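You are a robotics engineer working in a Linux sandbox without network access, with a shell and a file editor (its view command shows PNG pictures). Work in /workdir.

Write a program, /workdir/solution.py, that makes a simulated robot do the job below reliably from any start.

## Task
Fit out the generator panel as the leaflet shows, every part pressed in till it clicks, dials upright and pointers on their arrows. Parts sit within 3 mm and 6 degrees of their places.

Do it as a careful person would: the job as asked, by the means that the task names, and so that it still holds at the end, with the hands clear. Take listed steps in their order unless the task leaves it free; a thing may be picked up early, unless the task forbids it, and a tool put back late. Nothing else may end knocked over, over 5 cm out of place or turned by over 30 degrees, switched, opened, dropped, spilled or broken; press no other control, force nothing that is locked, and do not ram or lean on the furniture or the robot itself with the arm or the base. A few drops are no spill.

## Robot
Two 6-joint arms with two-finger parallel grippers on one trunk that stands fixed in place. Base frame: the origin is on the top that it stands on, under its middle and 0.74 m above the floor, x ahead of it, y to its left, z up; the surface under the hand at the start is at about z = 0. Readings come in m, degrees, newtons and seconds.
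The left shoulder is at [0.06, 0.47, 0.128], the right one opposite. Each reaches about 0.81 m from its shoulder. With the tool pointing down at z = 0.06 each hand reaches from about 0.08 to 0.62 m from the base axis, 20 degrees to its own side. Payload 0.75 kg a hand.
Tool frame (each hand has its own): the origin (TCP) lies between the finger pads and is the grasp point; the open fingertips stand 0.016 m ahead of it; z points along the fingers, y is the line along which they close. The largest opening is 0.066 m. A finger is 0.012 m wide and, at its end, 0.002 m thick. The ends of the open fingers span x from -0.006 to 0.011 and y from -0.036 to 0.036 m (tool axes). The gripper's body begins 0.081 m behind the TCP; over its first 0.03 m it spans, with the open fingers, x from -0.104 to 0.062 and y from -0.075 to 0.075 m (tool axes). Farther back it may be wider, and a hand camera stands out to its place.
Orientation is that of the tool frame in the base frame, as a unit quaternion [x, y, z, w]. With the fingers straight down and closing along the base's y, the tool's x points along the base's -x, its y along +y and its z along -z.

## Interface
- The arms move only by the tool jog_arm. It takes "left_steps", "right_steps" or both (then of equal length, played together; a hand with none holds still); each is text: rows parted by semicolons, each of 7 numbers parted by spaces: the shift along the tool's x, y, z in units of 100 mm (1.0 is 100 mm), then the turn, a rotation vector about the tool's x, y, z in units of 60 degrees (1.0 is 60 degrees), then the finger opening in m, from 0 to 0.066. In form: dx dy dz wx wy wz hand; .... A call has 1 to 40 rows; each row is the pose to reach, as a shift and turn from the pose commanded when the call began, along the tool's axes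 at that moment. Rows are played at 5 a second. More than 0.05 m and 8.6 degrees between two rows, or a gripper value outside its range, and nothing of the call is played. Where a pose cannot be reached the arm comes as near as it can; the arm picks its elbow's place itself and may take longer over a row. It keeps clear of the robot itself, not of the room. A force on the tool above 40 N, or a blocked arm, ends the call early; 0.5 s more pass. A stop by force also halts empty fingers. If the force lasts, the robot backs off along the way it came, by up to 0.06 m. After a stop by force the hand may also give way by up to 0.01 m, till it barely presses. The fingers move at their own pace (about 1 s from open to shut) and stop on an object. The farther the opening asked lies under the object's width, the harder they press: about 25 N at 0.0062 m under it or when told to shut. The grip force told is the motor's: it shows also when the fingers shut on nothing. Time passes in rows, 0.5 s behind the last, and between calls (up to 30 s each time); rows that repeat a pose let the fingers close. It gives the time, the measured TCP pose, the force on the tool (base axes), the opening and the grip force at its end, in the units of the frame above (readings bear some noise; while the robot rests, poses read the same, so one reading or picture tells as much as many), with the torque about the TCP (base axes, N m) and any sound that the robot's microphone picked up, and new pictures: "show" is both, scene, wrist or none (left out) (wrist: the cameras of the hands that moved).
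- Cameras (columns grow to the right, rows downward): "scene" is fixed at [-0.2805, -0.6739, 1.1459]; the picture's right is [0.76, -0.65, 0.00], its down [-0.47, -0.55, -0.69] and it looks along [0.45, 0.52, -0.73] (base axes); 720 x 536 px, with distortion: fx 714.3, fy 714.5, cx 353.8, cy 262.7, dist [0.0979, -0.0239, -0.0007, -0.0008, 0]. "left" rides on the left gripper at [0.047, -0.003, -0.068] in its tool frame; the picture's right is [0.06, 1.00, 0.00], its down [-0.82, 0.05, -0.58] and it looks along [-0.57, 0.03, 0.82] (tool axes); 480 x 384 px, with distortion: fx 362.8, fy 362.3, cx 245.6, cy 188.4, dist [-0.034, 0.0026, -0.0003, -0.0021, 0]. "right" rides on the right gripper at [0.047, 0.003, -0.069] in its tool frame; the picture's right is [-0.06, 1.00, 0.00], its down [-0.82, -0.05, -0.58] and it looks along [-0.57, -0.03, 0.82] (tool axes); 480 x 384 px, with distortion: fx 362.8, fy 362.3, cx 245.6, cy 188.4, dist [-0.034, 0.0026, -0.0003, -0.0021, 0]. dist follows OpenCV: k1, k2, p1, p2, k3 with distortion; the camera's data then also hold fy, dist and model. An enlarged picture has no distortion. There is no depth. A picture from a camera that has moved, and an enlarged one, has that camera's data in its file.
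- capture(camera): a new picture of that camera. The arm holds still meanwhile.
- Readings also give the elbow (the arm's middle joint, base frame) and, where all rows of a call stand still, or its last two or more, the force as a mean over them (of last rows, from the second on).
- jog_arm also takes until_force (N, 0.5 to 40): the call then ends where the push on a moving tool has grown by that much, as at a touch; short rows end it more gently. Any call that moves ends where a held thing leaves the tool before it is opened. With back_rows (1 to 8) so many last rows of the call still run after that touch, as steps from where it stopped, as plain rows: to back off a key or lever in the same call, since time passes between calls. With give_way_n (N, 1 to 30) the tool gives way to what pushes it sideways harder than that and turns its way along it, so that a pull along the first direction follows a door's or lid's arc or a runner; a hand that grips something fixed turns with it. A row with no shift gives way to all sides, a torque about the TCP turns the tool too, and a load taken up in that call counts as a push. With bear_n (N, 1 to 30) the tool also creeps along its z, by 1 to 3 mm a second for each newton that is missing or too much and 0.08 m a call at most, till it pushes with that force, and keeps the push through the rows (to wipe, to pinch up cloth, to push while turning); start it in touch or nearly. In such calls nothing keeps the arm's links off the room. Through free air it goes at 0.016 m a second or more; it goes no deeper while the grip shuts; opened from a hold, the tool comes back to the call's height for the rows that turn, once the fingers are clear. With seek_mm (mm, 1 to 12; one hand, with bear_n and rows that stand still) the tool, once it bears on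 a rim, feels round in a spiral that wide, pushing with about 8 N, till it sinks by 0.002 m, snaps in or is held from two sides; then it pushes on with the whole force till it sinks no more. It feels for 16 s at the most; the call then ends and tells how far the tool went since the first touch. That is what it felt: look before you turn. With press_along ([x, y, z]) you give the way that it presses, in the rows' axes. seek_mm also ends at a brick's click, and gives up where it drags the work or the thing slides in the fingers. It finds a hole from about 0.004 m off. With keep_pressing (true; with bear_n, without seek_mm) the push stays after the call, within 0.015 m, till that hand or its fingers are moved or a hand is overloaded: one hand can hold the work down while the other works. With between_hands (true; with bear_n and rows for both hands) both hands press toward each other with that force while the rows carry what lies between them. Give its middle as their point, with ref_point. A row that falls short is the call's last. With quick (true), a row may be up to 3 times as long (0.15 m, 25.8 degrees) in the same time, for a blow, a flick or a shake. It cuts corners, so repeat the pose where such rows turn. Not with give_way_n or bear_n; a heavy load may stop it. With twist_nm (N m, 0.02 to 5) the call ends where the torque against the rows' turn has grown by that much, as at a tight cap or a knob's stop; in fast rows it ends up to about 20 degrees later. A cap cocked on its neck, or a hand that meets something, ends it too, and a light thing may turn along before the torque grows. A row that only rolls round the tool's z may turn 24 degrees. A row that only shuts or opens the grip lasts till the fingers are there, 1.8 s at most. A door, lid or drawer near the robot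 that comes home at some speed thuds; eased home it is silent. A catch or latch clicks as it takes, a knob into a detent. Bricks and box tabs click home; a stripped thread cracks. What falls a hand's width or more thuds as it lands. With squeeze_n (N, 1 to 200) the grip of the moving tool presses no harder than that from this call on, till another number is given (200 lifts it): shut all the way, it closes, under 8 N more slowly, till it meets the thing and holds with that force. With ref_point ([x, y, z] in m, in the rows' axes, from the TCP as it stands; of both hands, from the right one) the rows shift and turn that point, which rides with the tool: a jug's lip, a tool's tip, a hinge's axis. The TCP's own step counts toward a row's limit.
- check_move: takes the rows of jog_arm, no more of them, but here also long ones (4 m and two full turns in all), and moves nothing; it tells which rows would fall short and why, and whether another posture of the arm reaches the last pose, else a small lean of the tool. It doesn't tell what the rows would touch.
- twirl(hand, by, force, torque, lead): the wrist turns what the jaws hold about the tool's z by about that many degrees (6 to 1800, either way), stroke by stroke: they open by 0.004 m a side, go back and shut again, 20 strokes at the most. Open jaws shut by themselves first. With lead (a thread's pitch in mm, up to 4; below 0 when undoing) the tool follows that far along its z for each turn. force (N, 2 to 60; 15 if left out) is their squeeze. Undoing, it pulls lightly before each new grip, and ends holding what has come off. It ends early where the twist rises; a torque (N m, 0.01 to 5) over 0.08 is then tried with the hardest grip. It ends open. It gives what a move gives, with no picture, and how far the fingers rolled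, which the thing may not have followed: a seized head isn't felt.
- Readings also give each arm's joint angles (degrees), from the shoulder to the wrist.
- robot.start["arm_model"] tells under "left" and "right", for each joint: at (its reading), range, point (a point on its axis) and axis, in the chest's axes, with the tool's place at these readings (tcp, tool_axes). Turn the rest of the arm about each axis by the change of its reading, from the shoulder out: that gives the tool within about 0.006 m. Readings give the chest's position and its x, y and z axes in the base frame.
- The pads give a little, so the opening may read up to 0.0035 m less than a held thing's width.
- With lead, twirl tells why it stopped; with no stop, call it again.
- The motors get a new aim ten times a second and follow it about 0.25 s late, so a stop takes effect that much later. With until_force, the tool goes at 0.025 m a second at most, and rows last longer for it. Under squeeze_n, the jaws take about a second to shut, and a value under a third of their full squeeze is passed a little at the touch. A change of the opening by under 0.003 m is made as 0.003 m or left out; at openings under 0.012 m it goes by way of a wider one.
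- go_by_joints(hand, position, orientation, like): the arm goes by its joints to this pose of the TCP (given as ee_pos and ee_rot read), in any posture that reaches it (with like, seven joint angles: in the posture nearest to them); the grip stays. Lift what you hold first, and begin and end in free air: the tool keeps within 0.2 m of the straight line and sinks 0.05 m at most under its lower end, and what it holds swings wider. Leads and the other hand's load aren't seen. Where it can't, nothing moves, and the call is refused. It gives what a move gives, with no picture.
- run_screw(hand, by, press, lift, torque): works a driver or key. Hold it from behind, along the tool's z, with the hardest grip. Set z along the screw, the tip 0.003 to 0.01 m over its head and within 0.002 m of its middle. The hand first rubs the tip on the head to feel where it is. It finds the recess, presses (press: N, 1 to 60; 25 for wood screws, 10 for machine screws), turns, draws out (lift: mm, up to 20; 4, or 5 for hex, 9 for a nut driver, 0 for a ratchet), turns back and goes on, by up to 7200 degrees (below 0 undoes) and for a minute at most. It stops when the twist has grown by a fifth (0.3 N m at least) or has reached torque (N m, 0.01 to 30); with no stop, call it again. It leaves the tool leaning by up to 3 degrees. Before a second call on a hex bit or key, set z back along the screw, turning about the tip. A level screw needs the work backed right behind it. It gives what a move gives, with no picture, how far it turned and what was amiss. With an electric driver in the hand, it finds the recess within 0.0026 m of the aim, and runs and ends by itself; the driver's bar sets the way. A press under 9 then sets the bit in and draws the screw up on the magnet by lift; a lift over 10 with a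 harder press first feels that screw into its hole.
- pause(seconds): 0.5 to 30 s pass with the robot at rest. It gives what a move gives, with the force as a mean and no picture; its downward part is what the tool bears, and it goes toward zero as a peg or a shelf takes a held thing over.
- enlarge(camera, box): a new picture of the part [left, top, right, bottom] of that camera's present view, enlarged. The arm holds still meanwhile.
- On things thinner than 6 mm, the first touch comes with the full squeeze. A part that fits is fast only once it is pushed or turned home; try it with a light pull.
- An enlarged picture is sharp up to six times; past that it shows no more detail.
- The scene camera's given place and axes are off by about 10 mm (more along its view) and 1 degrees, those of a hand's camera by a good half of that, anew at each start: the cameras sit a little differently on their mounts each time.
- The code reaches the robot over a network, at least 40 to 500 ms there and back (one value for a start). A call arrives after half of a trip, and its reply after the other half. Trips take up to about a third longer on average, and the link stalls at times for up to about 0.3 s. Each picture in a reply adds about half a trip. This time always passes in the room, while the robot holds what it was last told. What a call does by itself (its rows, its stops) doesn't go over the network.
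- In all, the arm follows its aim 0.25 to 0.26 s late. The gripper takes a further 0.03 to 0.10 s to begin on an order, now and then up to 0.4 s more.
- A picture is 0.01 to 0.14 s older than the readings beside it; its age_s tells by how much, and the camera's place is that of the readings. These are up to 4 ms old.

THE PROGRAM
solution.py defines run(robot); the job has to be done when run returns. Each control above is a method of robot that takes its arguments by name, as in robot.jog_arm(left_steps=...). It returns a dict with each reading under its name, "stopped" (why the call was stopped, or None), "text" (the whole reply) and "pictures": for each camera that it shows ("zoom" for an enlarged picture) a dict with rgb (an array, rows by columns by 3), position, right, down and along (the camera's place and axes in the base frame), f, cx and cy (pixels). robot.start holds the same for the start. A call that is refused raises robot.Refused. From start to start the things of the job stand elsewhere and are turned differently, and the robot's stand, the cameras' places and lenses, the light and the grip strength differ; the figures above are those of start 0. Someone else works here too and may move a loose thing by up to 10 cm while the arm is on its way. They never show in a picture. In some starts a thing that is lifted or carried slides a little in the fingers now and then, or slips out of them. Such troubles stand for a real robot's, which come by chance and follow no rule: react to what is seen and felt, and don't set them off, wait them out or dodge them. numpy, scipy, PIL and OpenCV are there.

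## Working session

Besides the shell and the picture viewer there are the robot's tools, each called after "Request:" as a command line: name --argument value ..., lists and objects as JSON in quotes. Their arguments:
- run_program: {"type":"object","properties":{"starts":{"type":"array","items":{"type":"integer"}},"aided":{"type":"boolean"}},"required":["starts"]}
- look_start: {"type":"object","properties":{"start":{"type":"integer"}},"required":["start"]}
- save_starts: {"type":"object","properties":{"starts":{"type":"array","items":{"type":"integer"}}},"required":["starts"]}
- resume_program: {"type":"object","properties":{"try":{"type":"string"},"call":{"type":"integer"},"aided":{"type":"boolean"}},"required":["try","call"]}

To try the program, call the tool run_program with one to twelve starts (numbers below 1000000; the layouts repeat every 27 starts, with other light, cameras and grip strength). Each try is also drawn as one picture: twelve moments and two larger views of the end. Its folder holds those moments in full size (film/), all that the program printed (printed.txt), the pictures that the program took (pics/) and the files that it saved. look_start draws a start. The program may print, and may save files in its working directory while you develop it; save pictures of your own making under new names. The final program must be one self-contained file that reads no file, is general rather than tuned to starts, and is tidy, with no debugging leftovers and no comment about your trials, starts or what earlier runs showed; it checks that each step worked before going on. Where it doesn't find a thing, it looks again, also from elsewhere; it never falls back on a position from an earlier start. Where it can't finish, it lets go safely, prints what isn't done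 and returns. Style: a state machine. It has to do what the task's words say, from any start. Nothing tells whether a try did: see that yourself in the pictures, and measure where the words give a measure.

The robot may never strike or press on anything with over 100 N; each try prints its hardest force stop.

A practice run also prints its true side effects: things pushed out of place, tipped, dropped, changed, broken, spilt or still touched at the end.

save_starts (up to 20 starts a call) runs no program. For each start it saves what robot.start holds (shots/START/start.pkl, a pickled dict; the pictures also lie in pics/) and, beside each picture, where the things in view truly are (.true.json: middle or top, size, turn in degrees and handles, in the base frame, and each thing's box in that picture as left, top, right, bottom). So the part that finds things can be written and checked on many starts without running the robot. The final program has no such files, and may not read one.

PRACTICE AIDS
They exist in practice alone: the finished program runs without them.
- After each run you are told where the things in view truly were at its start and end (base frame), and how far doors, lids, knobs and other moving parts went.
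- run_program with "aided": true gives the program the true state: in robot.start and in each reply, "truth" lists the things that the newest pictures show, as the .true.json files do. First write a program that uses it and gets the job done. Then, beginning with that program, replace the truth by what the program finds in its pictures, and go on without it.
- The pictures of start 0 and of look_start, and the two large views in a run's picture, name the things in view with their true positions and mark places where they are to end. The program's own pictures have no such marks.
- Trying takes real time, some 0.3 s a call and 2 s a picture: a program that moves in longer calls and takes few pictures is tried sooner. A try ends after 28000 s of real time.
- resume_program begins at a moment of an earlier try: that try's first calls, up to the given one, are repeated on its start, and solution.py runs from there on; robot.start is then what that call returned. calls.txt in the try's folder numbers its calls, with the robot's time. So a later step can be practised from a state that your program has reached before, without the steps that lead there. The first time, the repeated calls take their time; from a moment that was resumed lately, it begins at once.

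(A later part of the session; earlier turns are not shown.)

View /workdir/v/m.jpg

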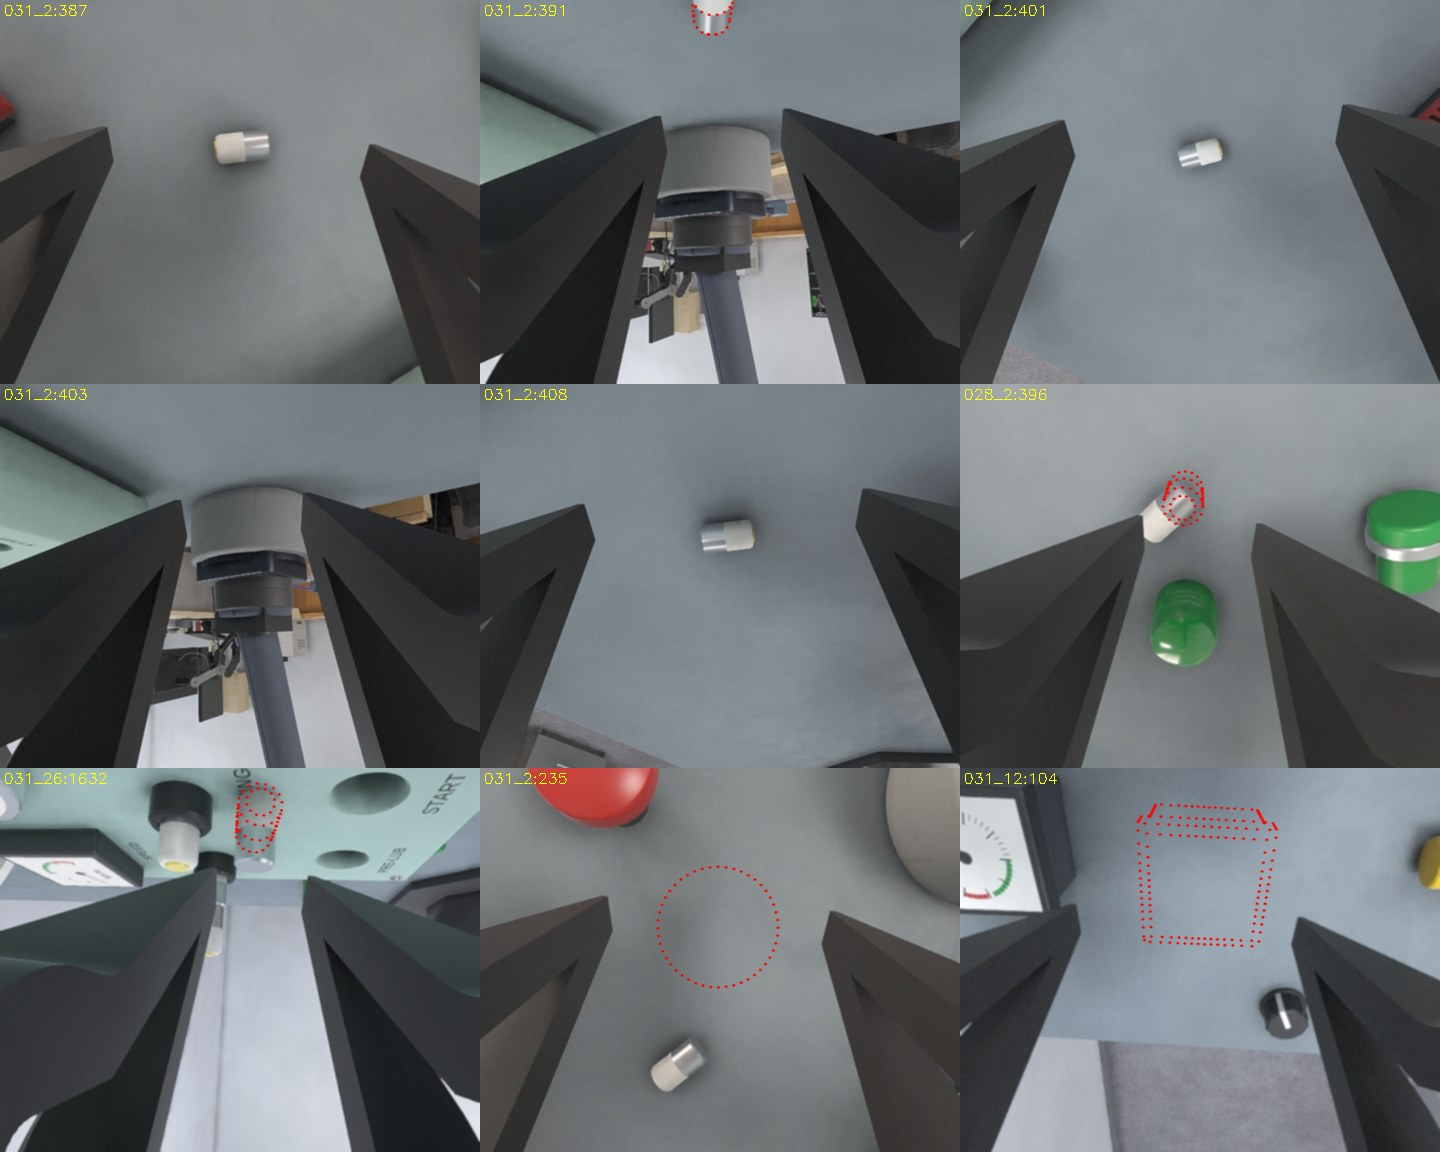

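```bash
cd /workdir && ls . src dev runs | head -150 && wc -l src/*
```

```text
.:
dev
pics
runs
shots
solution.py
src
src_027
start0
v

dev:
ba.py
ba2.pkl
ba2.py
bound.pkl
build.py
bulbs.pkl
calls.py
crop.py
draw.py
fing.pkl
fing0.py
fing1.py
fingfit.pkl
fr.py
harness.py
holds.pkl
ins.py
io_.py
kept.py
kfit.py
kfit2.py
kfit3.py
kin.py
kk.py
leaf.pkl
leaf0.py
leaf1.py
lib0.py
mont.py
ortho.py
pnp.pkl
probe.py
probe2.py
ptrack.py
rect.npy
rect.py
sfit.py
sfit2.py
sheet.py
show.py
sol.py
stat.py
sub.py
sur.py
t1.py
t_a.py
t_b.py
t_cal.py
t_crop.py
t_det.py
t_dip.py
t_edge.py
t_f.py
t_flip.py
t_flip2.py
t_flip3.py
t_flip4.py
t_hand.py
t_hold.py
t_hold2.py
t_jit.py
t_jit2.py
t_k.py
t_kin.py
t_map.py
t_plan.py
t_rect.py
t_room.py
t_seat.py
t_self.py
t_stiff.py
t_sur.py
t_view.py
x_collect.py
x_fr.py
x_ins.py
x_lib.py
x_probe.py
x_push.py
x_side.py
x_stiff.py
x_sur.py

runs:
002_start1
004_start2
005_start12
006_start10
006_start14
006_start3
006_start4
007_start12
007_start14
008_start16
008_start3
009_start16
010_start16
011_start0
011_start1
011_start11
011_start15
011_start22
011_start24
011_start5
011_start9
012_start0
013_start0
014_start0
014_start15
015_start0
016_start0
017_start0
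018_start0
019_start0
020_start0
021_start0
022_start10
022_start15
022_start22
022_start24
022_start3
023_start0
024_start0
025_start0
026_start0
027_start0
027_start10
027_start14
027_start22
027_start3
028_start0
028_start10
028_start14
028_start2
028_start22
028_start3
029_start0
   145 src/a_geometry.py
   193 src/b_shapes.py
   235 src/c_view.py
   332 src/d_parts.py
   159 src/e_room.py
   234 src/f_arm.py
   197 src/g_plan.py
   205 src/h_scene.py
   492 src/i_job.py
  2192 total
```

```bash
cd /workdir && cat src/i_job.py | sed -n 1,420p
```

```text
from h_scene import *  # build: drop


# ------------------------------------------------------------------- the job

MOST_TROUBLES, MOST_STATES = 14, 150
HOVER, DIP = 36 * MM, 7 * MM
PRESS_FORCES, MOST_PUSHES = np.array([12, 18]), 4
# For each try at entering a socket: the aim's offset along x and y, and how wide to stir, in mm.
ENTRIES = np.array([(0, 0, 2.5), (0, 0, 3.5), (1, 0, 4), (-.5, .9, 4), (-.5, -.9, 5)]) * MM


class Step:
    """One part to fit, and what has been tried for it."""

    def __init__(self, kind, place):
        self.kind, self.seat = kind, frame((*np.multiply(place, MM), kind.seat))
        self.troubles, self.states, self.pushes = 0, 0, 0
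        self.last_place, self.search = None, None

    def __str__(self):
        x, y = self.seat[:2, 3] / MM
        return f'the {self.kind.name} at ({x:.0f}, {y:.0f}) mm on the panel'


class Held:
    """A part in the fingers, and how it sits there."""

    def __init__(self, arm, kind, pose):
        """Measure the part that stood at this pose till the fingers just now shut on it."""
        self.arm, self.kind, self.spin = arm, kind, 0.
        view, tool = arm.look(), arm.tool
        middle, closing, axis = carry(pose, kind.middle)[0], tool[:3, 1], pose[:3, 2]
        along = closing * (closing @ axis)
        axes = aligned(pose[:3, :3], 2, unit(max(along, axis - along, key=length)))
        pose = frame(middle + closing * (closing @ (tool[:3, 3] - middle)) - axes @ kind.middle, axes)
        shift = view.best_shift(kind.solid, pose[None], (4, 10))[2]
        start = view.shifted(pose, carry(tool, PINCH)[0], shift)
        seen, _, share = view.fit(kind.solid, start, doubt((1.5, 1, 1), (.5, .5, 1)), (3, 3, 2, 2),
                                  tool[:3, :3], prior=pose)
        log('grip', 'share %.2f' % share, change_to(inverse(tool) @ seen, inverse(tool) @ pose) / doubt(1, 1), 'opening %.1f' % (arm.opening / MM))  # dev
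        pose = seen if share > .35 else pose
        keep('grip', view, kind, pose)  # dev
        self.imprint = Imprint(view, kind.solid, pose)
        self.settle(inverse(tool) @ pose)

    def settle(self, imprinted):
        self.imprinted = imprinted
        radius = np.hypot(self.kind.solid.radius, self.kind.middle[2])
        self.arm.load = np.c_[carry(imprinted, self.kind.middle), radius]

    @property
    def hold(self):
        """The part's pose in the tool frame."""
        return self.imprinted @ frame(axes=turn(2, self.spin))

    @property
    def pose(self):
        return self.arm.tool @ self.hold

    def is_gripped(self):
        return self.arm.opening > self.arm.grip + 2.5 * MM

    def follow(self, view):
        """Take in any slide. Tells whether it is still known how the part sits."""
        if not self.is_gripped():
            raise Trouble(f'the {self.kind.name} is no longer in the fingers')
        if len(self.imprint.marks[0]) < 24:
            return True
        imprinted, share = self.imprint.follow(view, self.arm.tool, self.imprinted, PINCH)
        log('hold', len(self.imprint.marks[0]), 'share %.2f' % share, change_to(imprinted, self.imprinted) / doubt(1, 1), 'opening %.1f' % (self.arm.opening / MM))  # dev
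        keep('hold', view, self.kind, self.arm.tool @ imprinted)  # dev
        if share > .5:
            self.settle(imprinted)
        return share > .5

    def read_face(self, view):
        """Take in which way the dial or the pointer points."""
        top = self.pose @ frame(2 * self.kind.middle)
        angle, likeness = self.kind.face.read(view, top, 1.5 * MM, ((180, 6), (4, .5)))
        log('face %.2f' % likeness, 'turned %.1f' % (angle / DEG))  # dev
        if likeness > .45:
            self.spin += self.kind.squared(angle)
        return likeness > .45


class Job:
    """The state machine. Each state is a method that returns the next state, or None at the end."""

    def __init__(self, robot):
        self.bench, self.refusal = Bench(robot), robot.Refused
        self.steps, self.undone, self.prepared = [Step(*entry) for entry in KIT], [], False
        self.part = None  # the sighting of the part in work, while it is at rest
        self.leg = None  # how it is grasped and where it goes
        self.held = None  # how it sits in the fingers
        self.seen = None  # the panel's pose as the hand over the socket last saw it
        self.clicks = 0  # how many clicks had been heard when this step began

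    @property
    def step(self):
        return self.steps[0]

    @property
    def arm(self):
        return self.bench.arm

    def run(self, state):
        while state:
            checkpoint(self, state)  # dev
            try:
                state = state()
            except (Trouble, self.refusal) as trouble:
                print(f'Trouble: {trouble}')
                if not self.steps:
                    break
                self.step.troubles += 1
                state = self.recover
            if state and self.steps:
                self.step.states += 1
                if self.step.troubles > MOST_TROUBLES or self.step.states > MOST_STATES:
                    state = self.give_up
        for step in self.undone + self.steps:
            print(f'Not done: {step}')

    # States

    def prepare(self):
        """Find the panel, learn the arms' errors on it, and survey the table."""
        bench, records = self.bench, []
        bench.find_panel()
        for side in SHOULDER:
            bench.calibrate(side, records)
        for _ in bench.sweep(bench.table_spots(), 2.5):
            pass
        bench.on_table = [part.middle[:2] for part in bench.parts() if part.score > SURE]
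        self.prepared = True
        return self.choose

    def choose(self):
        """Settle on the part for the leaflet's next step."""
        if not self.steps:
            return self.finish
        self.part = self.candidate(self.step.last_place)
        return self.examine if self.part else self.search

    def search(self):
        """Look for the part, first where it was last and then farther off."""
        step = self.step
        if step.search is None:
            step.search = self.bench.sweeps(step.last_place)
        for _ in step.search:
            if self.candidate(step.last_place):
                return self.choose
        step.search = None
        step.troubles += 3
        raise Trouble(f'the {step.kind.name} was not found')

    def examine(self):
        """Look at the part from close by, till two views agree on what it is and how it lies."""
        bench, step, earlier = self.bench, self.step, self.part
        views = bench.views(bench.room(), [earlier.middle], (.16, .2), (-5, 10, 25, 40))
        for view in itertools.islice(views, 4):
            bench.forget(earlier)
            found = bench.study(view, [earlier])[0]
            part = self.candidate(earlier.middle)
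            if part not in found:
                continue
            if part.agrees_with(earlier) and part.score + min(earlier.score, SURE) > 1.8 * SURE:
                self.part, step.last_place, step.search = part, part.middle, None
                seated = length(part.middle - self.socket_middle()) < 3 * MM
                return self.verify if seated else self.pick
            if length(part.middle - earlier.middle) > 40 * MM:
                break
            earlier = part
        bench.forget(earlier)
        if self.part.score > SURE:
            step.last_place = self.part.middle
        return self.choose

    def pick(self):
        """Grasp the part in the way that leads to its socket soonest, and lift it."""
        bench, part, kind = self.bench, self.part, self.step.kind
        room, whole = bench.room(without=part), bench.room()
        leg = self.leg = self.planner(room).first_leg(part.pose)
        log('leg', kind.name, (part.middle / MM).round(), round(part.pose[2, 2], 2), leg.side, 'lean %.0f' % (np.arctan2(leg.grasp[2, 0], -leg.grasp[2, 2]) / DEG), 'roll %.0f' % (np.arcsin(leg.grasp[2, 1]) / DEG), 'w %.0f+%.0f' % (leg.width / MM, leg.spare / MM), 'gap %.1f' % (room.clearance(leg.side, joints_for(leg.side, leg.grasp), min(.066, leg.width + leg.spare)) / MM), leg.landing.spot, leg.landing.axis)  # dev
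        bench.use(whole, leg.side)
        arm, closing = self.arm, leg.grasp[:3, 1]
        arm.grip = min(leg.width + leg.spare, WIDE_OPEN)
        back, camera_is_low = unit(UP - closing[2] * closing), leg.grasp[2, 0] < -.3
        hover = frame(HOVER * (unit(back - leg.grasp[:3, 2]) if camera_is_low else back)) @ leg.grasp
        bench.go(whole, self.above(room, hover))
        pose = self.confirm(arm.look(), part, camera_is_low)
        grasp = pose @ inverse(part.pose) @ leg.grasp
        arm.home_in(grasp, back, (24, 13, 5, 0))
        miss = change_to(grasp, arm.tool)[:3]
        log('at grasp', change_to(grasp, arm.tool) / doubt(1, 1))  # dev
        if length(miss) > 1.3 * MM:
            arm.glide(grasp, correction=.8)
            log('at grasp', change_to(grasp, arm.tool) / doubt(1, 1))  # dev
        arm.set_grip(leg.width - 8 * MM)
        if not -5 * MM < arm.opening - leg.width < 5 * MM:
            raise Trouble(f'the fingers shut to {arm.opening / MM:.0f} mm on the {kind.name}')
        bench.forget(part)
        self.held = Held(arm, kind, pose)
        arm.lift(HOVER + 10 * MM)
        self.held.follow(arm.look())
        return self.insert if leg.landing.spot is None else self.set_down

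    def set_down(self):
        """Put the held part on the table, to be taken again in a better way."""
        bench, arm, held = self.bench, self.arm, self.held
        room = bench.room()
        bench.go(room, self.above(room, raised(self.landing_pose(room), HOVER)))
        held.follow(arm.look())
        arm.home_in(self.landing_pose(room), UP, (20, 12))
        known = held.follow(arm.look())
        goal = self.landing_pose(room)
        for gap in (5, -1):
            arm.glide(raised(goal, gap * MM), correction=.8)
        log('at landing', change_to(goal, arm.tool) / doubt(1, 1), 'tilt %.1f' % (np.arccos(held.pose[2, 2]) / DEG))  # dev
        settles = held.pose[:3, 2] @ self.leg.landing.axis > np.cos(6 * DEG)
        axes = aligned(held.pose[:3, :3], 2, self.leg.landing.axis)
        place = carry(held.pose, held.kind.middle)[0] * (1, 1, 0)
        self.part = Sighting(held.kind, held.kind.resting(place, axes), SURE + .1)
        bench.sightings.append(self.part)
        self.step.last_place = self.part.middle
        self.let_go(FINGER_ROOM)
        return self.pick if known and settles and not self.step.troubles else self.examine

    def insert(self):
        """Line the held part up with its socket by sight, and let it in gently."""
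        bench, arm, step, kind = self.bench, self.arm, self.step, self.step.kind
        for looked_round in (False, True):
            room, self.seen = bench.room(), bench.panel.pose
            bench.go(room, self.above(room, self.socket_pose(kind.mouth + HOVER)))
            if self.align() or looked_round:
                break
            bench.relocate_panel()
        step.pushes = 0
        for *offset, radius in ENTRIES:
            arm.home_in(self.socket_pose(kind.mouth), UP, (20, 14))
            self.align()
            joints, margin = arm.solve(raised(self.socket_pose(kind.seat), 6 * MM))
            if margin < 0 or room.clearance(arm.side, joints, arm.opening) < -2 * MM:
                raise Trouble(f'the {kind.name} sits too far askew in the fingers')
            if self.enter(frame((*offset, 0)), radius):
                return self.press
            arm.lift(14 * MM)
        raise Trouble(f'the {kind.name} did not enter its socket')

    def press(self):
        """Turn the part, which is in its socket, the right way, and press it home."""
        arm, held, kind = self.arm, self.held, self.step.kind
        askew = bearing(held.pose[:3, 0] @ self.seen[:3, :3]) if kind.face else 0
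        log('askew %.1f' % (askew / DEG))  # dev
        goal = held.pose @ frame(axes=turn(2, -askew * (not kind.solid.square))) @ inverse(held.hold)
        rest = self.foot()[2] - kind.seat
        if not self.has_clicked():
            arm.glide(goal)
            arm.glide(raised(goal, -rest), SLOW / 2)
            log('lowered %.1f' % ((self.foot()[2] - kind.seat) / MM))  # dev
        if not self.has_clicked():
            arm.press(PRESS_FORCES)
        log('pressed', self.has_clicked(), 'short %.1f' % ((self.foot()[2] - kind.seat) / MM))  # dev
        self.step.last_place = self.socket_middle()
        self.let_go(TIGHT_ROOM + MM)
        return self.verify

    def verify(self):
        """See how the part stands in its socket, and go on only when it has clicked in."""
        bench, step, kind = self.bench, self.step, self.step.kind
        view = self.arm.look()
        pose, paint, share = self.measure_seat(view)
        offset = change_to(inverse(self.seen) @ pose, step.seat)
        log('verify', self.has_clicked(), 'paint %.2f share %.2f' % (paint, share), offset / doubt(1, 1))  # dev
        bench.forget(Sighting(kind, pose, 0))
        there = paint > .11
        straight = there and share > .65
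        worn_out = step.pushes == MOST_PUSHES
        if self.has_clicked() or straight and worn_out:
            if not self.has_clicked():
                print(f'No click was heard, but under the hardest push {step} looks home.')
            bench.panel.fit(kind.solid, step.seat)
            bench.loose.remove(kind)
            self.next_step()
            return self.choose
        if straight and kind.face and abs(offset[5]) > 4 * DEG:
            self.part = Sighting(kind, pose, SURE)
            return self.pick
        toppled = not straight and any(
            part.kind is kind and part.score > SURE and part.middle[2] > PANEL_TOP
            for part in bench.study(view)[0])
        if there and not toppled and not worn_out:
            return self.push
        raise Trouble(f'the {kind.name} is not home in its socket')

    def push(self):
        """Press the part home with the shut fingers."""
        bench, arm, step = self.bench, self.arm, self.step
        room, top = bench.room(), carry(self.seen @ step.seat, 2 * step.kind.middle)[0]
        headings = bearing(-arm.tool[:3, 0]) + HEADINGS[:, None]
        axes = tool_axes(headings, np.arange(-30, 31, 5) * DEG).reshape(-1, 3, 3)
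        tools = frame(top - axes @ (PINCH + TIP * UP), axes)
        costs = (awkwardness(room, arm, raised(tools, 8 * MM), 0) + 30 * (1 + axes[:, 2, 2])
                 + arm.effort(arm.solve(tools)[0]))
        goal = tools[costs.argmin()]
        bench.go(room, self.above(room, raised(goal, HOVER)))
        arm.set_grip(0)
        arm.home_in(goal, UP, (20, 12, 6, 2, -1))
        arm.press(PRESS_FORCES + 4 * step.pushes, 1.5 * MM * step.pushes)
        step.pushes += 1
        log('pushed', self.has_clicked(), change_to(goal, arm.tool) / doubt(1, 1))  # dev
        arm.lift(HOVER)
        arm.set_grip(min(step.kind.width + FINGER_ROOM, WIDE_OPEN))
        return self.verify

    def recover(self):
        """Get the hand empty and clear, so that the step can begin again."""
        bench, arm, step = self.bench, self.arm, self.step
        if not self.prepared:
            return self.prepare
        if self.held and self.has_clicked():
            self.let_go(TIGHT_ROOM + MM)
            return self.verify
        if self.held and self.held.is_gripped():
            arm.lift(24 * MM)
            landing = self.planner(bench.room()).refuge(arm.side, arm.tool, self.held.hold)
            self.leg = self.leg._replace(landing=landing)
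            return self.set_down
        dropped, self.held, arm.load = self.held, None, NO_LOAD
        arm.set_grip(max(arm.grip, arm.opening + 6 * MM))
        if dropped:
            step.last_place, step.search = arm.tool[:3, 3] * (1, 1, 0), None
            arm.grip = min(step.kind.width + FINGER_ROOM, WIDE_OPEN)
        arm.lift(np.clip(.13 - arm.tool[2, 3], 0, HOVER))
        if dropped and length((step.last_place - self.socket_middle())[:2]) < 25 * MM:
            return self.verify
        return self.choose

    def give_up(self):
        """Leave this step, and any that would cover it, undone."""
        failed = self.next_step()
        covering = [step for step in self.steps
                    if length(step.seat[:2, 3] - failed.seat[:2, 3]) < MM]
        self.undone += [failed] + covering
        self.steps = [step for step in self.steps if step not in covering]
        if self.held:
            outline = carry(self.held.pose, failed.kind.solid.rims[0])
            drop = min(self.bench.room().gap(outline).min(), outline[:, 2].min())
            self.arm.glide(raised(self.arm.tool, -drop))
            self.let_go(TIGHT_ROOM)
        return self.choose if self.prepared else None

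    def finish(self):
        self.arm.grip = WIDE_OPEN
        self.bench.park(self.bench.room())
        if not self.undone:
            print('All parts are in.')

    # Helpers

    def has_clicked(self):
        return self.bench.clicks > self.clicks

    def next_step(self):
        self.clicks = self.bench.clicks
        return self.steps.pop(0)

    def socket_middle(self):
        """Where the middle of the part in work is when it is home."""
        return carry(self.bench.panel.pose @ self.step.seat, self.step.kind.middle)[0]

    def foot(self):
        """Where the held part's foot is, in the panel's frame."""
        return (inverse(self.seen) @ self.held.pose)[:3, 3]

    def candidate(self, near):
        """The most likely part of the kind in work; of several good ones, the nearest."""
        parts = [part for part in self.bench.parts() if part.kind is self.step.kind]
        return max(parts, default=None, key=lambda part: part.score + (
            0 if near is None else np.exp(-length((part.middle - near)[:2]) / .06)))

    def planner(self, room):
        """A planner whose choices vary the more, the more has gone wrong in this step."""
        bench, step = self.bench, self.step
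        return Planner(bench.arms, room, step.kind, bench.panel, bench.panel.pose @ step.seat,
                       bench.free_spots(room, step.kind),
                       lambda count: bench.dice.random(count) * (.1 + step.troubles))

    def above(self, room, tool):
        """The joint angles for the pose, or for the nearest free one over it."""
        arm, rises = self.arm, np.array([0, 10, 20, 35, -10]) * MM
        joints, margins = arm.solve(frame(rises[:, None] * UP) @ tool)
        good = (margins > 0) & (room.clearance(arm.side, joints, arm.grip, arm.load) > 3 * MM)
        return joints[good.argmax()]

    def let_go(self, spare):
        self.arm.set_grip(self.leg.width + spare)
        self.held, self.arm.load = None, NO_LOAD
        self.arm.lift(HOVER + 10 * MM)

    def confirm(self, view, part, camera_is_low):
        """The part's pose as seen from just over it."""
        kind, pivot = part.kind, carry(part.pose, part.kind.pinch)[0]
        turns = kind.solid.square or rest_of(part.pose) == LYING
        angles = np.arange(-9, 10, 3) * DEG if turns else [0]
        swung = frame(pivot, turn(2, angles)) @ frame(-pivot) @ part.pose
        _, pose, shift = view.best_shift(kind.solid, swung, 11)
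        pose, _, share = view.fit(kind.solid, view.shifted(pose, pivot, shift),
                                  doubt((2, 2, .6), (.1, .1, 4 if turns else .1)), (4, 3, 2, 2),
                                  prior=part.pose)
        paint = Finder(view, self.arm.table, self.bench.panel).paint_score(kind, pose)
        log('confirm', 'share %.2f paint %.2f' % (share, paint), change_to(pose, part.pose) / doubt(1, 1))  # dev
        keep('confirm', view, kind, pose)  # dev
        if share < .4 or paint < (.08 if camera_is_low else .18):
            raise Trouble(f'the {kind.name} does not show where it was')
        return pose

    def landing_pose(self, room):
        """The tool's pose that rests the held part on its spot, as squarely as there is room for."""
```

```bash
cd /workdir && sed -n 420,500p src/i_job.py && cat src/f_arm.py
```

```text
        """The tool's pose that rests the held part on its spot, as squarely as there is room for."""
        arm, landing, hold = self.arm, self.leg.landing, self.held.hold
        askew = swing(landing.axes @ hold[:3, 2], landing.axis)
        for share in (1, .8, .6, .3, 0):
            axes = Rotation.from_rotvec(share * askew).as_matrix() @ landing.axes
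            tool = frame(landing.spot - axes @ PINCH, axes)
            tips = carry(tool, FINGER_BALLS[:5, :3])[:, 2].min() - 2 * MM
            lowest = carry(tool @ hold, self.held.kind.solid.rims[0])[:, 2].min()
            tool = raised(tool, -min(lowest, tips))
            joints, margin = arm.solve(tool)
            if margin > 0 and room.clearance(arm.side, joints, self.leg.width + FINGER_ROOM) > 0:
                break
        return tool

    def socket_pose(self, height):
        """The tool's pose that has the held part's foot so high over its place on the panel."""
        hold = self.held.hold
        axes = aligned(self.seen[:3, :3].T @ self.leg.landing.axes @ hold[:3, :3], 2, UP)
        place = np.r_[self.step.seat[:2, 3], height]
        return self.seen @ frame(place, np.eye(3) if self.step.kind.face else axes) @ inverse(hold)

    def align(self, strict=True):
        """Measure the held part and the panel in one picture. Tells whether the panel showed."""
        view, held, kind = self.arm.look(), self.held, self.step.kind
        known = held.follow(view) and (kind.face is None or held.read_face(view))
        if strict and not known:
            raise Trouble(f'the {kind.name} does not show as it should in the fingers')
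        view.cover(carry(held.pose, kind.solid.rims[0]), 3)
        pose, _, share = view.fit(self.bench.panel, self.seen, doubt(2, .5), WIDE_SEARCH)
        log('panel', 'share %.2f' % share, change_to(pose, self.seen) / doubt(1, 1))  # dev
        keep('panel', view, self.bench.panel, pose)  # dev
        if share > .5:
            self.seen = pose
        return share > .5

    def enter(self, offset, radius):
        """Lower the part into its socket, stirring if it sticks. Tells whether it went in."""
        arm, kind = self.arm, self.step.kind
        mouth = offset @ self.socket_pose(kind.mouth)
        for gap in (8, 4, 1.5):
            arm.glide(raised(mouth, gap * MM), correction=.8)
        miss = change_to(raised(mouth, 1.5 * MM), arm.tool)
        log('at mouth', miss / doubt(1, 1))  # dev
        if length(miss[:2]) > 3 * MM:
            return False
        arm.glide(raised(mouth, -DIP), SLOW / 3, correction=.5)
        log('dipped %.1f' % ((kind.mouth - self.foot()[2]) / MM), change_to(raised(mouth, -DIP), arm.tool) / doubt(1, 1))  # dev
        if self.foot()[2] > kind.mouth - DIP + 2 * MM:
            arm.stir(raised(mouth, -DIP), radius)
            log('sought %.1f' % ((kind.mouth - self.foot()[2]) / MM))  # dev
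        self.align(strict=False)
        off, upright = self.foot() - self.step.seat[:3, 3], self.held.pose[:3, 2] @ self.seen[:3, 2]
        log('entered %.1f' % ((kind.mouth - self.foot()[2]) / MM), off / MM, 'tilt %.1f' % (np.arccos(upright) / DEG))  # dev
        return self.has_clicked() or (self.foot()[2] < kind.mouth - .6 * DIP
                                      and length(off[:2]) < 3 * MM and upright > np.cos(5 * DEG))

    def measure_seat(self, view):
        """The pose of the part in its socket, and how well its paints and its edges show there."""
        panel, step, kind = self.bench.panel, self.step, self.step.kind
        finder, clear = Finder(view, self.arm.table, panel), view.clear.copy()
        view.cover(carry(panel.pose @ step.seat, kind.solid.rims[0]), 8)
        pose, _, share = view.fit(panel, panel.pose, doubt(2, .5), WIDE_SEARCH)
        self.seen, view.clear = pose if share > .5 else panel.pose, clear
        pose, _, share = view.fit(kind.solid, self.seen @ step.seat, doubt((1, 1, 1.5), 1))
        if kind.face:
            pose = kind.oriented(view, pose, ((180, 6), (4, .5)))[0]
        keep('seat', view, kind, pose)  # dev
        return pose, finder.paint_score(kind, pose), share


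def run(robot):
    job = Job(robot)
    job.run(job.prepare)
from e_room import *  # build: drop


# ---------------------------------------------------------------------- arms

WIDE_OPEN = 66 * MM
FAST, SLOW = .22, .05
MOST_TRIM = doubt(10, 3)

# The joints' lag behind their aims: a fixed part and a part for each metre of reach.
SAG = np.array([[0, .22, -.25, 0, -.07, 0], [0, -3.1, 0, 0, 0, 0]]) * DEG
FRICTION = np.array([[.12, .35, .3, .15, .18, .12], [0, 1.4, 0, 0, 0, 0]]) * DEG
STIFFNESS = np.array([200, 300, 450, 35, 50, 25])  # N m for each radian

# The joints' errors: an offset at the middle posture and a slope from there.
ERROR_DOUBT = np.array([[1.2, .6, .4, 2.5, 1.5, 1.5], [.3, .3, .3, .5, .5, .3]]) * DEG
MIDDLE = np.array([0, 10, 90, 0, 80, 0]) * DEG


def slack(side, read, way):
    """How far the aims must lead the joints, for their sag and their friction along the way."""
    reach = length((links(side, read)[2] - SHOULDER[side])[..., :2])[..., None]
    return SAG[0] + SAG[1] * reach + way * (FRICTION[0] + FRICTION[1] * reach)


class Arm:
    """One arm with its camera.

    Poses and joints are true ones, but for three in the motors' terms: `read` is what they
    tell, `wanted` what they should tell, and `aim` what they were told.
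    """

    def __init__(self, robot, side):
        self.robot, self.side, self.grip, self.load = robot, side, WIDE_OPEN, NO_LOAD
        self.errors, self.clicks, self.table = np.zeros_like(ERROR_DOUBT), 0, None
        self.note(robot.start)
        self.told_mount = (inverse(links(side, self.read)[0])
                           @ camera_pose(robot.start['pictures'][side]))
        self.mount, self.mounted, self.blank = self.told_mount, False, None
        self.relax()

    def note(self, reply):
        tool = frame(reply[self.side + '_ee_pos'],
                     Rotation.from_quat(reply[self.side + '_ee_rot']).as_matrix())
        self.read, self.opening = joints_for(self.side, tool), reply[self.side + '_opening']
        self.reply = reply
        heard = reply['text'].partition('heard:')[2].partition('\n')[0]
        self.clicks += 'snap' in heard or 'click' in heard

    def relax(self):
        """Aim at where the arm is, which also ends any push."""
        self.wanted, self.way, self.trim = self.read, np.zeros(6), np.zeros(6)
        self.aim = np.clip(self.read + slack(self.side, self.read, self.way), *LIMITS[self.side])
        pose = links(self.side, self.aim)[0]
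        self.note(self.robot.go_by_joints(
            hand=self.side, position=pose[:3, 3].tolist(), like=self.reply[self.side + '_joint angles'],
            orientation=Rotation.from_matrix(pose[:3, :3]).as_quat().tolist()))

    def true(self, read, errors=None):
        """The joints' true angles at these readings."""
        offset, slope = self.errors if errors is None else errors
        return read + offset + slope * (read - MIDDLE)

    def reading(self, joints):
        return (joints - self.errors[0] + self.errors[1] * MIDDLE) / (1 + self.errors[1])

    def solve(self, tools):
        """Joint angles for tool poses, and the angle by which they keep within their limits."""
        joints = joints_for(self.side, tools)
        read, (least, most) = self.reading(joints), LIMITS[self.side]
        return joints, np.minimum(np.minimum(read - least, most - read).min(-1),
                                  MOST_FOLD - read[..., 2] - read[..., 4])

    @property
    def joints(self):
        return self.true(self.read)

    @property
    def tool(self):
        return links(self.side, self.joints)[0]

    def play(self, aims, **options):
        """Send the arm through these aims, one to a row."""
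        while len(aims):
            poses = inverse(links(self.side, self.aim)[0]) @ links(self.side, aims[:40])[0]
            turns = Rotation.from_matrix(poses[:, :3, :3]).as_rotvec()
            count = min(len(poses), 1 + np.argmax(np.r_[length(turns) > 110 * DEG, True]))
            table = np.c_[poses[:, :3, 3] / .1, turns / (60 * DEG), np.full(len(poses), self.grip)]
            rows = ';'.join(' '.join(f'{x:.6f}' for x in row) for row in table[:count])
            self.note(self.robot.jog_arm(**{self.side + '_steps': rows}, **options))
            self.aim, aims = aims[count - 1], aims[count:]
            halt = self.reply['stopped'] or 'out of reach' in self.reply['text'] and 'out of reach'
            if halt and 'bear_n' not in options:
                self.relax()
                raise Trouble(f'the {self.side} arm was halted: {halt}')

    def follow(self, path, speed=FAST, correction=None):
        """Go through these joint angles; with a correction, make up that share of the last miss."""
        path = densely([self.wanted, *self.reading(np.array(path))], .2 * DEG)
        ways = np.array(list(itertools.accumulate(
            np.diff(path, axis=0), lambda way, step: np.clip(way + step / (.15 * DEG), -1, 1),
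            initial=self.way)))
        miss = change_to(*links(self.side, np.array([self.wanted, self.read]))[0])
        trim = np.zeros(6) if correction is None else np.clip(self.trim + correction * miss, -MOST_TRIM, MOST_TRIM)
        leading = links(self.side, path + slack(self.side, path, ways))[0]
        aims = joints_for(self.side, nudged(leading, np.linspace(self.trim, trim, len(path))))
        aims = np.clip(aims, *LIMITS[self.side])
        aims[0], self.wanted, self.way, self.trim = self.aim, path[-1], ways[-1], trim
        tools, aimed = links(self.side, path)[0], links(self.side, aims)[0]
        steps, jumps = change_to(tools[1:], tools[:-1]), change_to(aimed[1:], aimed[:-1])
        effort = np.maximum.reduce([length(steps[:, :3]) * 5 / speed, length(jumps[:, :3]) * 5 / FAST,
                                    length(jumps[:, 3:]) / (7 * DEG),
                                    np.abs(np.diff(aims, axis=0)).max(1) / (8 * DEG)])
        clock = np.r_[0, np.cumsum(effort + 1e-9)]
        shares = np.r_[.4, .8, np.ones(max(0, int(clock[-1] - 1.4))), .8, .4] if clock[-1] > 1 else np.r_[.7, .3]
        ticks = np.cumsum(shares) / shares.sum() * clock[-1]
        self.play(np.stack([np.interp(ticks, clock, column) for column in aims.T], 1))

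    def glide(self, goal, speed=SLOW, correction=0.):
        """Take the tool straight to the pose."""
        start = links(self.side, self.true(self.wanted))[0]
        change = change_to(goal, start)
        self.follow(joints_for(self.side, nudged(start, np.linspace(0, change, 9)[1:])), speed, correction)

    def home_in(self, goal, back, gaps):
        """Come up to the pose in steps, from so far along `back`, each making up the last miss."""
        for count, gap in enumerate(gaps):
            self.glide(frame(gap * MM * back) @ goal, correction=.8 if count else 0)

    def lift(self, height):
        """Go straight up."""
        start = links(self.side, self.true(self.wanted))[0]
        self.glide(raised(start, min(height, 12 * MM)))
        if height > 12 * MM:
            self.glide(raised(start, height), 2 * SLOW)

    def set_grip(self, opening):
        self.grip = float(np.clip(opening, 0, WIDE_OPEN))
        self.play(self.aim[None])

    def stir(self, goal, radius):
        """Circle slowly round the pose."""
        self.follow(joints_for(self.side, frame(spiral(radius, 48)) @ goal), SLOW / 4)

    def press(self, forces, sway=0.):
        """Push straight down with one force after the other till it clicks, then ease off.

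        The soft joints give way sideways as well as upward, so they are driven aslant.
        """
        places = links(self.side, self.joints + 1e-4 * np.eye(7, 6))[0][:, :3, 3]
        levers = places[:6] - places[6]
        way = unit(-(levers[:, 2] / STIFFNESS) @ levers)
        way = unit(np.r_[way[:2], min(way[2], -1.4 * length(way[:2]))])
        along = way @ links(self.side, self.aim + self.joints - self.read)[0][:3, :3]
        shifts = np.vstack([np.zeros((5, 3)), spiral(sway, 16 if sway else 4)])
        aims, clicks = joints_for(self.side, frame(shifts) @ links(self.side, self.aim)[0]), self.clicks
        before = self.tool  # dev
        for force in forces:
            self.play(aims, bear_n=-force * way[2], press_along=along.tolist())
            log('bear', force, way, 'drift', change_to(self.tool, before) / doubt(1, 1), self.reply[self.side + '_ft_force'])  # dev
            if self.clicks > clicks or self.reply['stopped']:
                break
        self.relax()

    def picture(self):
        """An undistorted picture, and the joints' readings that go with it."""
        picture = self.robot.enlarge(camera=self.side, box=[0, 0, 480, 384])['pictures']['zoom']
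        self.read = joints_for(self.side, camera_pose(picture) @ inverse(self.told_mount))
        return picture

    def look(self):
        """A view without the fingers. The first ones also show how the camera sits on the hand."""
        picture = self.picture()
        if not self.mounted:
            pose, _, share = find_fingers(View(picture, self.told_mount), self.opening)
            log('fingers', self.side, share, change_to(pose, np.eye(4)) / doubt(1, 1))  # dev
            if share > .7:
                self.mount, self.mounted = inverse(pose) @ self.told_mount, True
        view = View(picture, self.tool @ self.mount)
        for hull in Fingers(self.opening).hulls:
            view.cover(carry(self.tool, hull), 3)
        if self.blank is None:
            self.blank = View(picture, self.mount)
            self.blank.clear = cv2.erode(view.clear, disc(41), borderValue=0)
        return view

    def hide_load(self, view):
        """Leave out of the view what the held part may hide."""
        for ball in self.load:
            view.cover(carry(self.tool, ball[:3] + ball[3] * OUTLOOKS))

    def would_see(self, camera, spots):
        """Which spots a camera at this pose would see from high enough, clear of the fingers."""
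        seen = [self.blank.sees(self.blank.project(carry(self.mount @ inverse(camera), spots + rise * UP)))
                for rise in (0, 30 * MM)]
        return seen[0] & seen[1] & (unit(camera[:3, 3] - spots)[:, 2] > np.cos(40 * DEG))

    def viewpoints(self, room, targets, distance, leans, heading=0.):
        """Free postures from which the camera faces one of the targets, with the camera's poses."""
        headings = heading + np.arange(0, 360, 30)[:, None] * DEG
        axes = tool_axes(headings, np.array(leans) * DEG).reshape(-1, 3, 3)
        ahead = self.mount[:3, 3] + distance * unit(self.mount[:3, 2] - .1 * self.mount[:3, 1])
        tools = frame(np.asarray(targets)[:, None] - axes @ ahead, axes).reshape(-1, 4, 4)
        joints, margins = self.solve(tools)
        joints, tools = joints[margins > 2 * DEG], tools[margins > 2 * DEG]
        free = room.clearance(self.side, joints, WIDE_OPEN, self.load) > 22 * MM
        return joints[free], tools[free] @ self.mount

    def effort(self, joints):
        """Roughly the seconds that it takes to get to these postures."""
        return np.abs(joints - self.joints).max(-1) / (35 * DEG) + 1


def calibrate(arms, sightings, panel_pose):
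    """Find the joints' errors and the panel's pose that explain all sightings of the panel."""
    def unpack(x):
        pose = nudged(panel_pose, np.r_[x[:2], 0, 0, 0, x[2]])
        return pose, dict(zip(arms, x[3:].reshape(len(arms), *ERROR_DOUBT.shape) * ERROR_DOUBT))

    def misfit(x):
        pose, errors = unpack(x)
        terms = [x[:3] / (.03, .03, .1), x[3:]]
        for side, read, seen, weight in sightings:
            arm = arms[side]
            camera = links(side, arm.true(read, errors[side]))[0] @ arm.mount
            term = weight @ change_to(camera @ seen, pose)
            terms.append(term / (1 + term @ term / 25) ** .25)
        return np.concatenate(terms)

    first = np.r_[0, 0, 0, np.ravel([arm.errors / ERROR_DOUBT for arm in arms.values()])]
    pose, errors = unpack(least_squares(misfit, first, x_scale='jac').x)
    for side, arm in arms.items():
        arm.errors = errors[side]
    return pose
```

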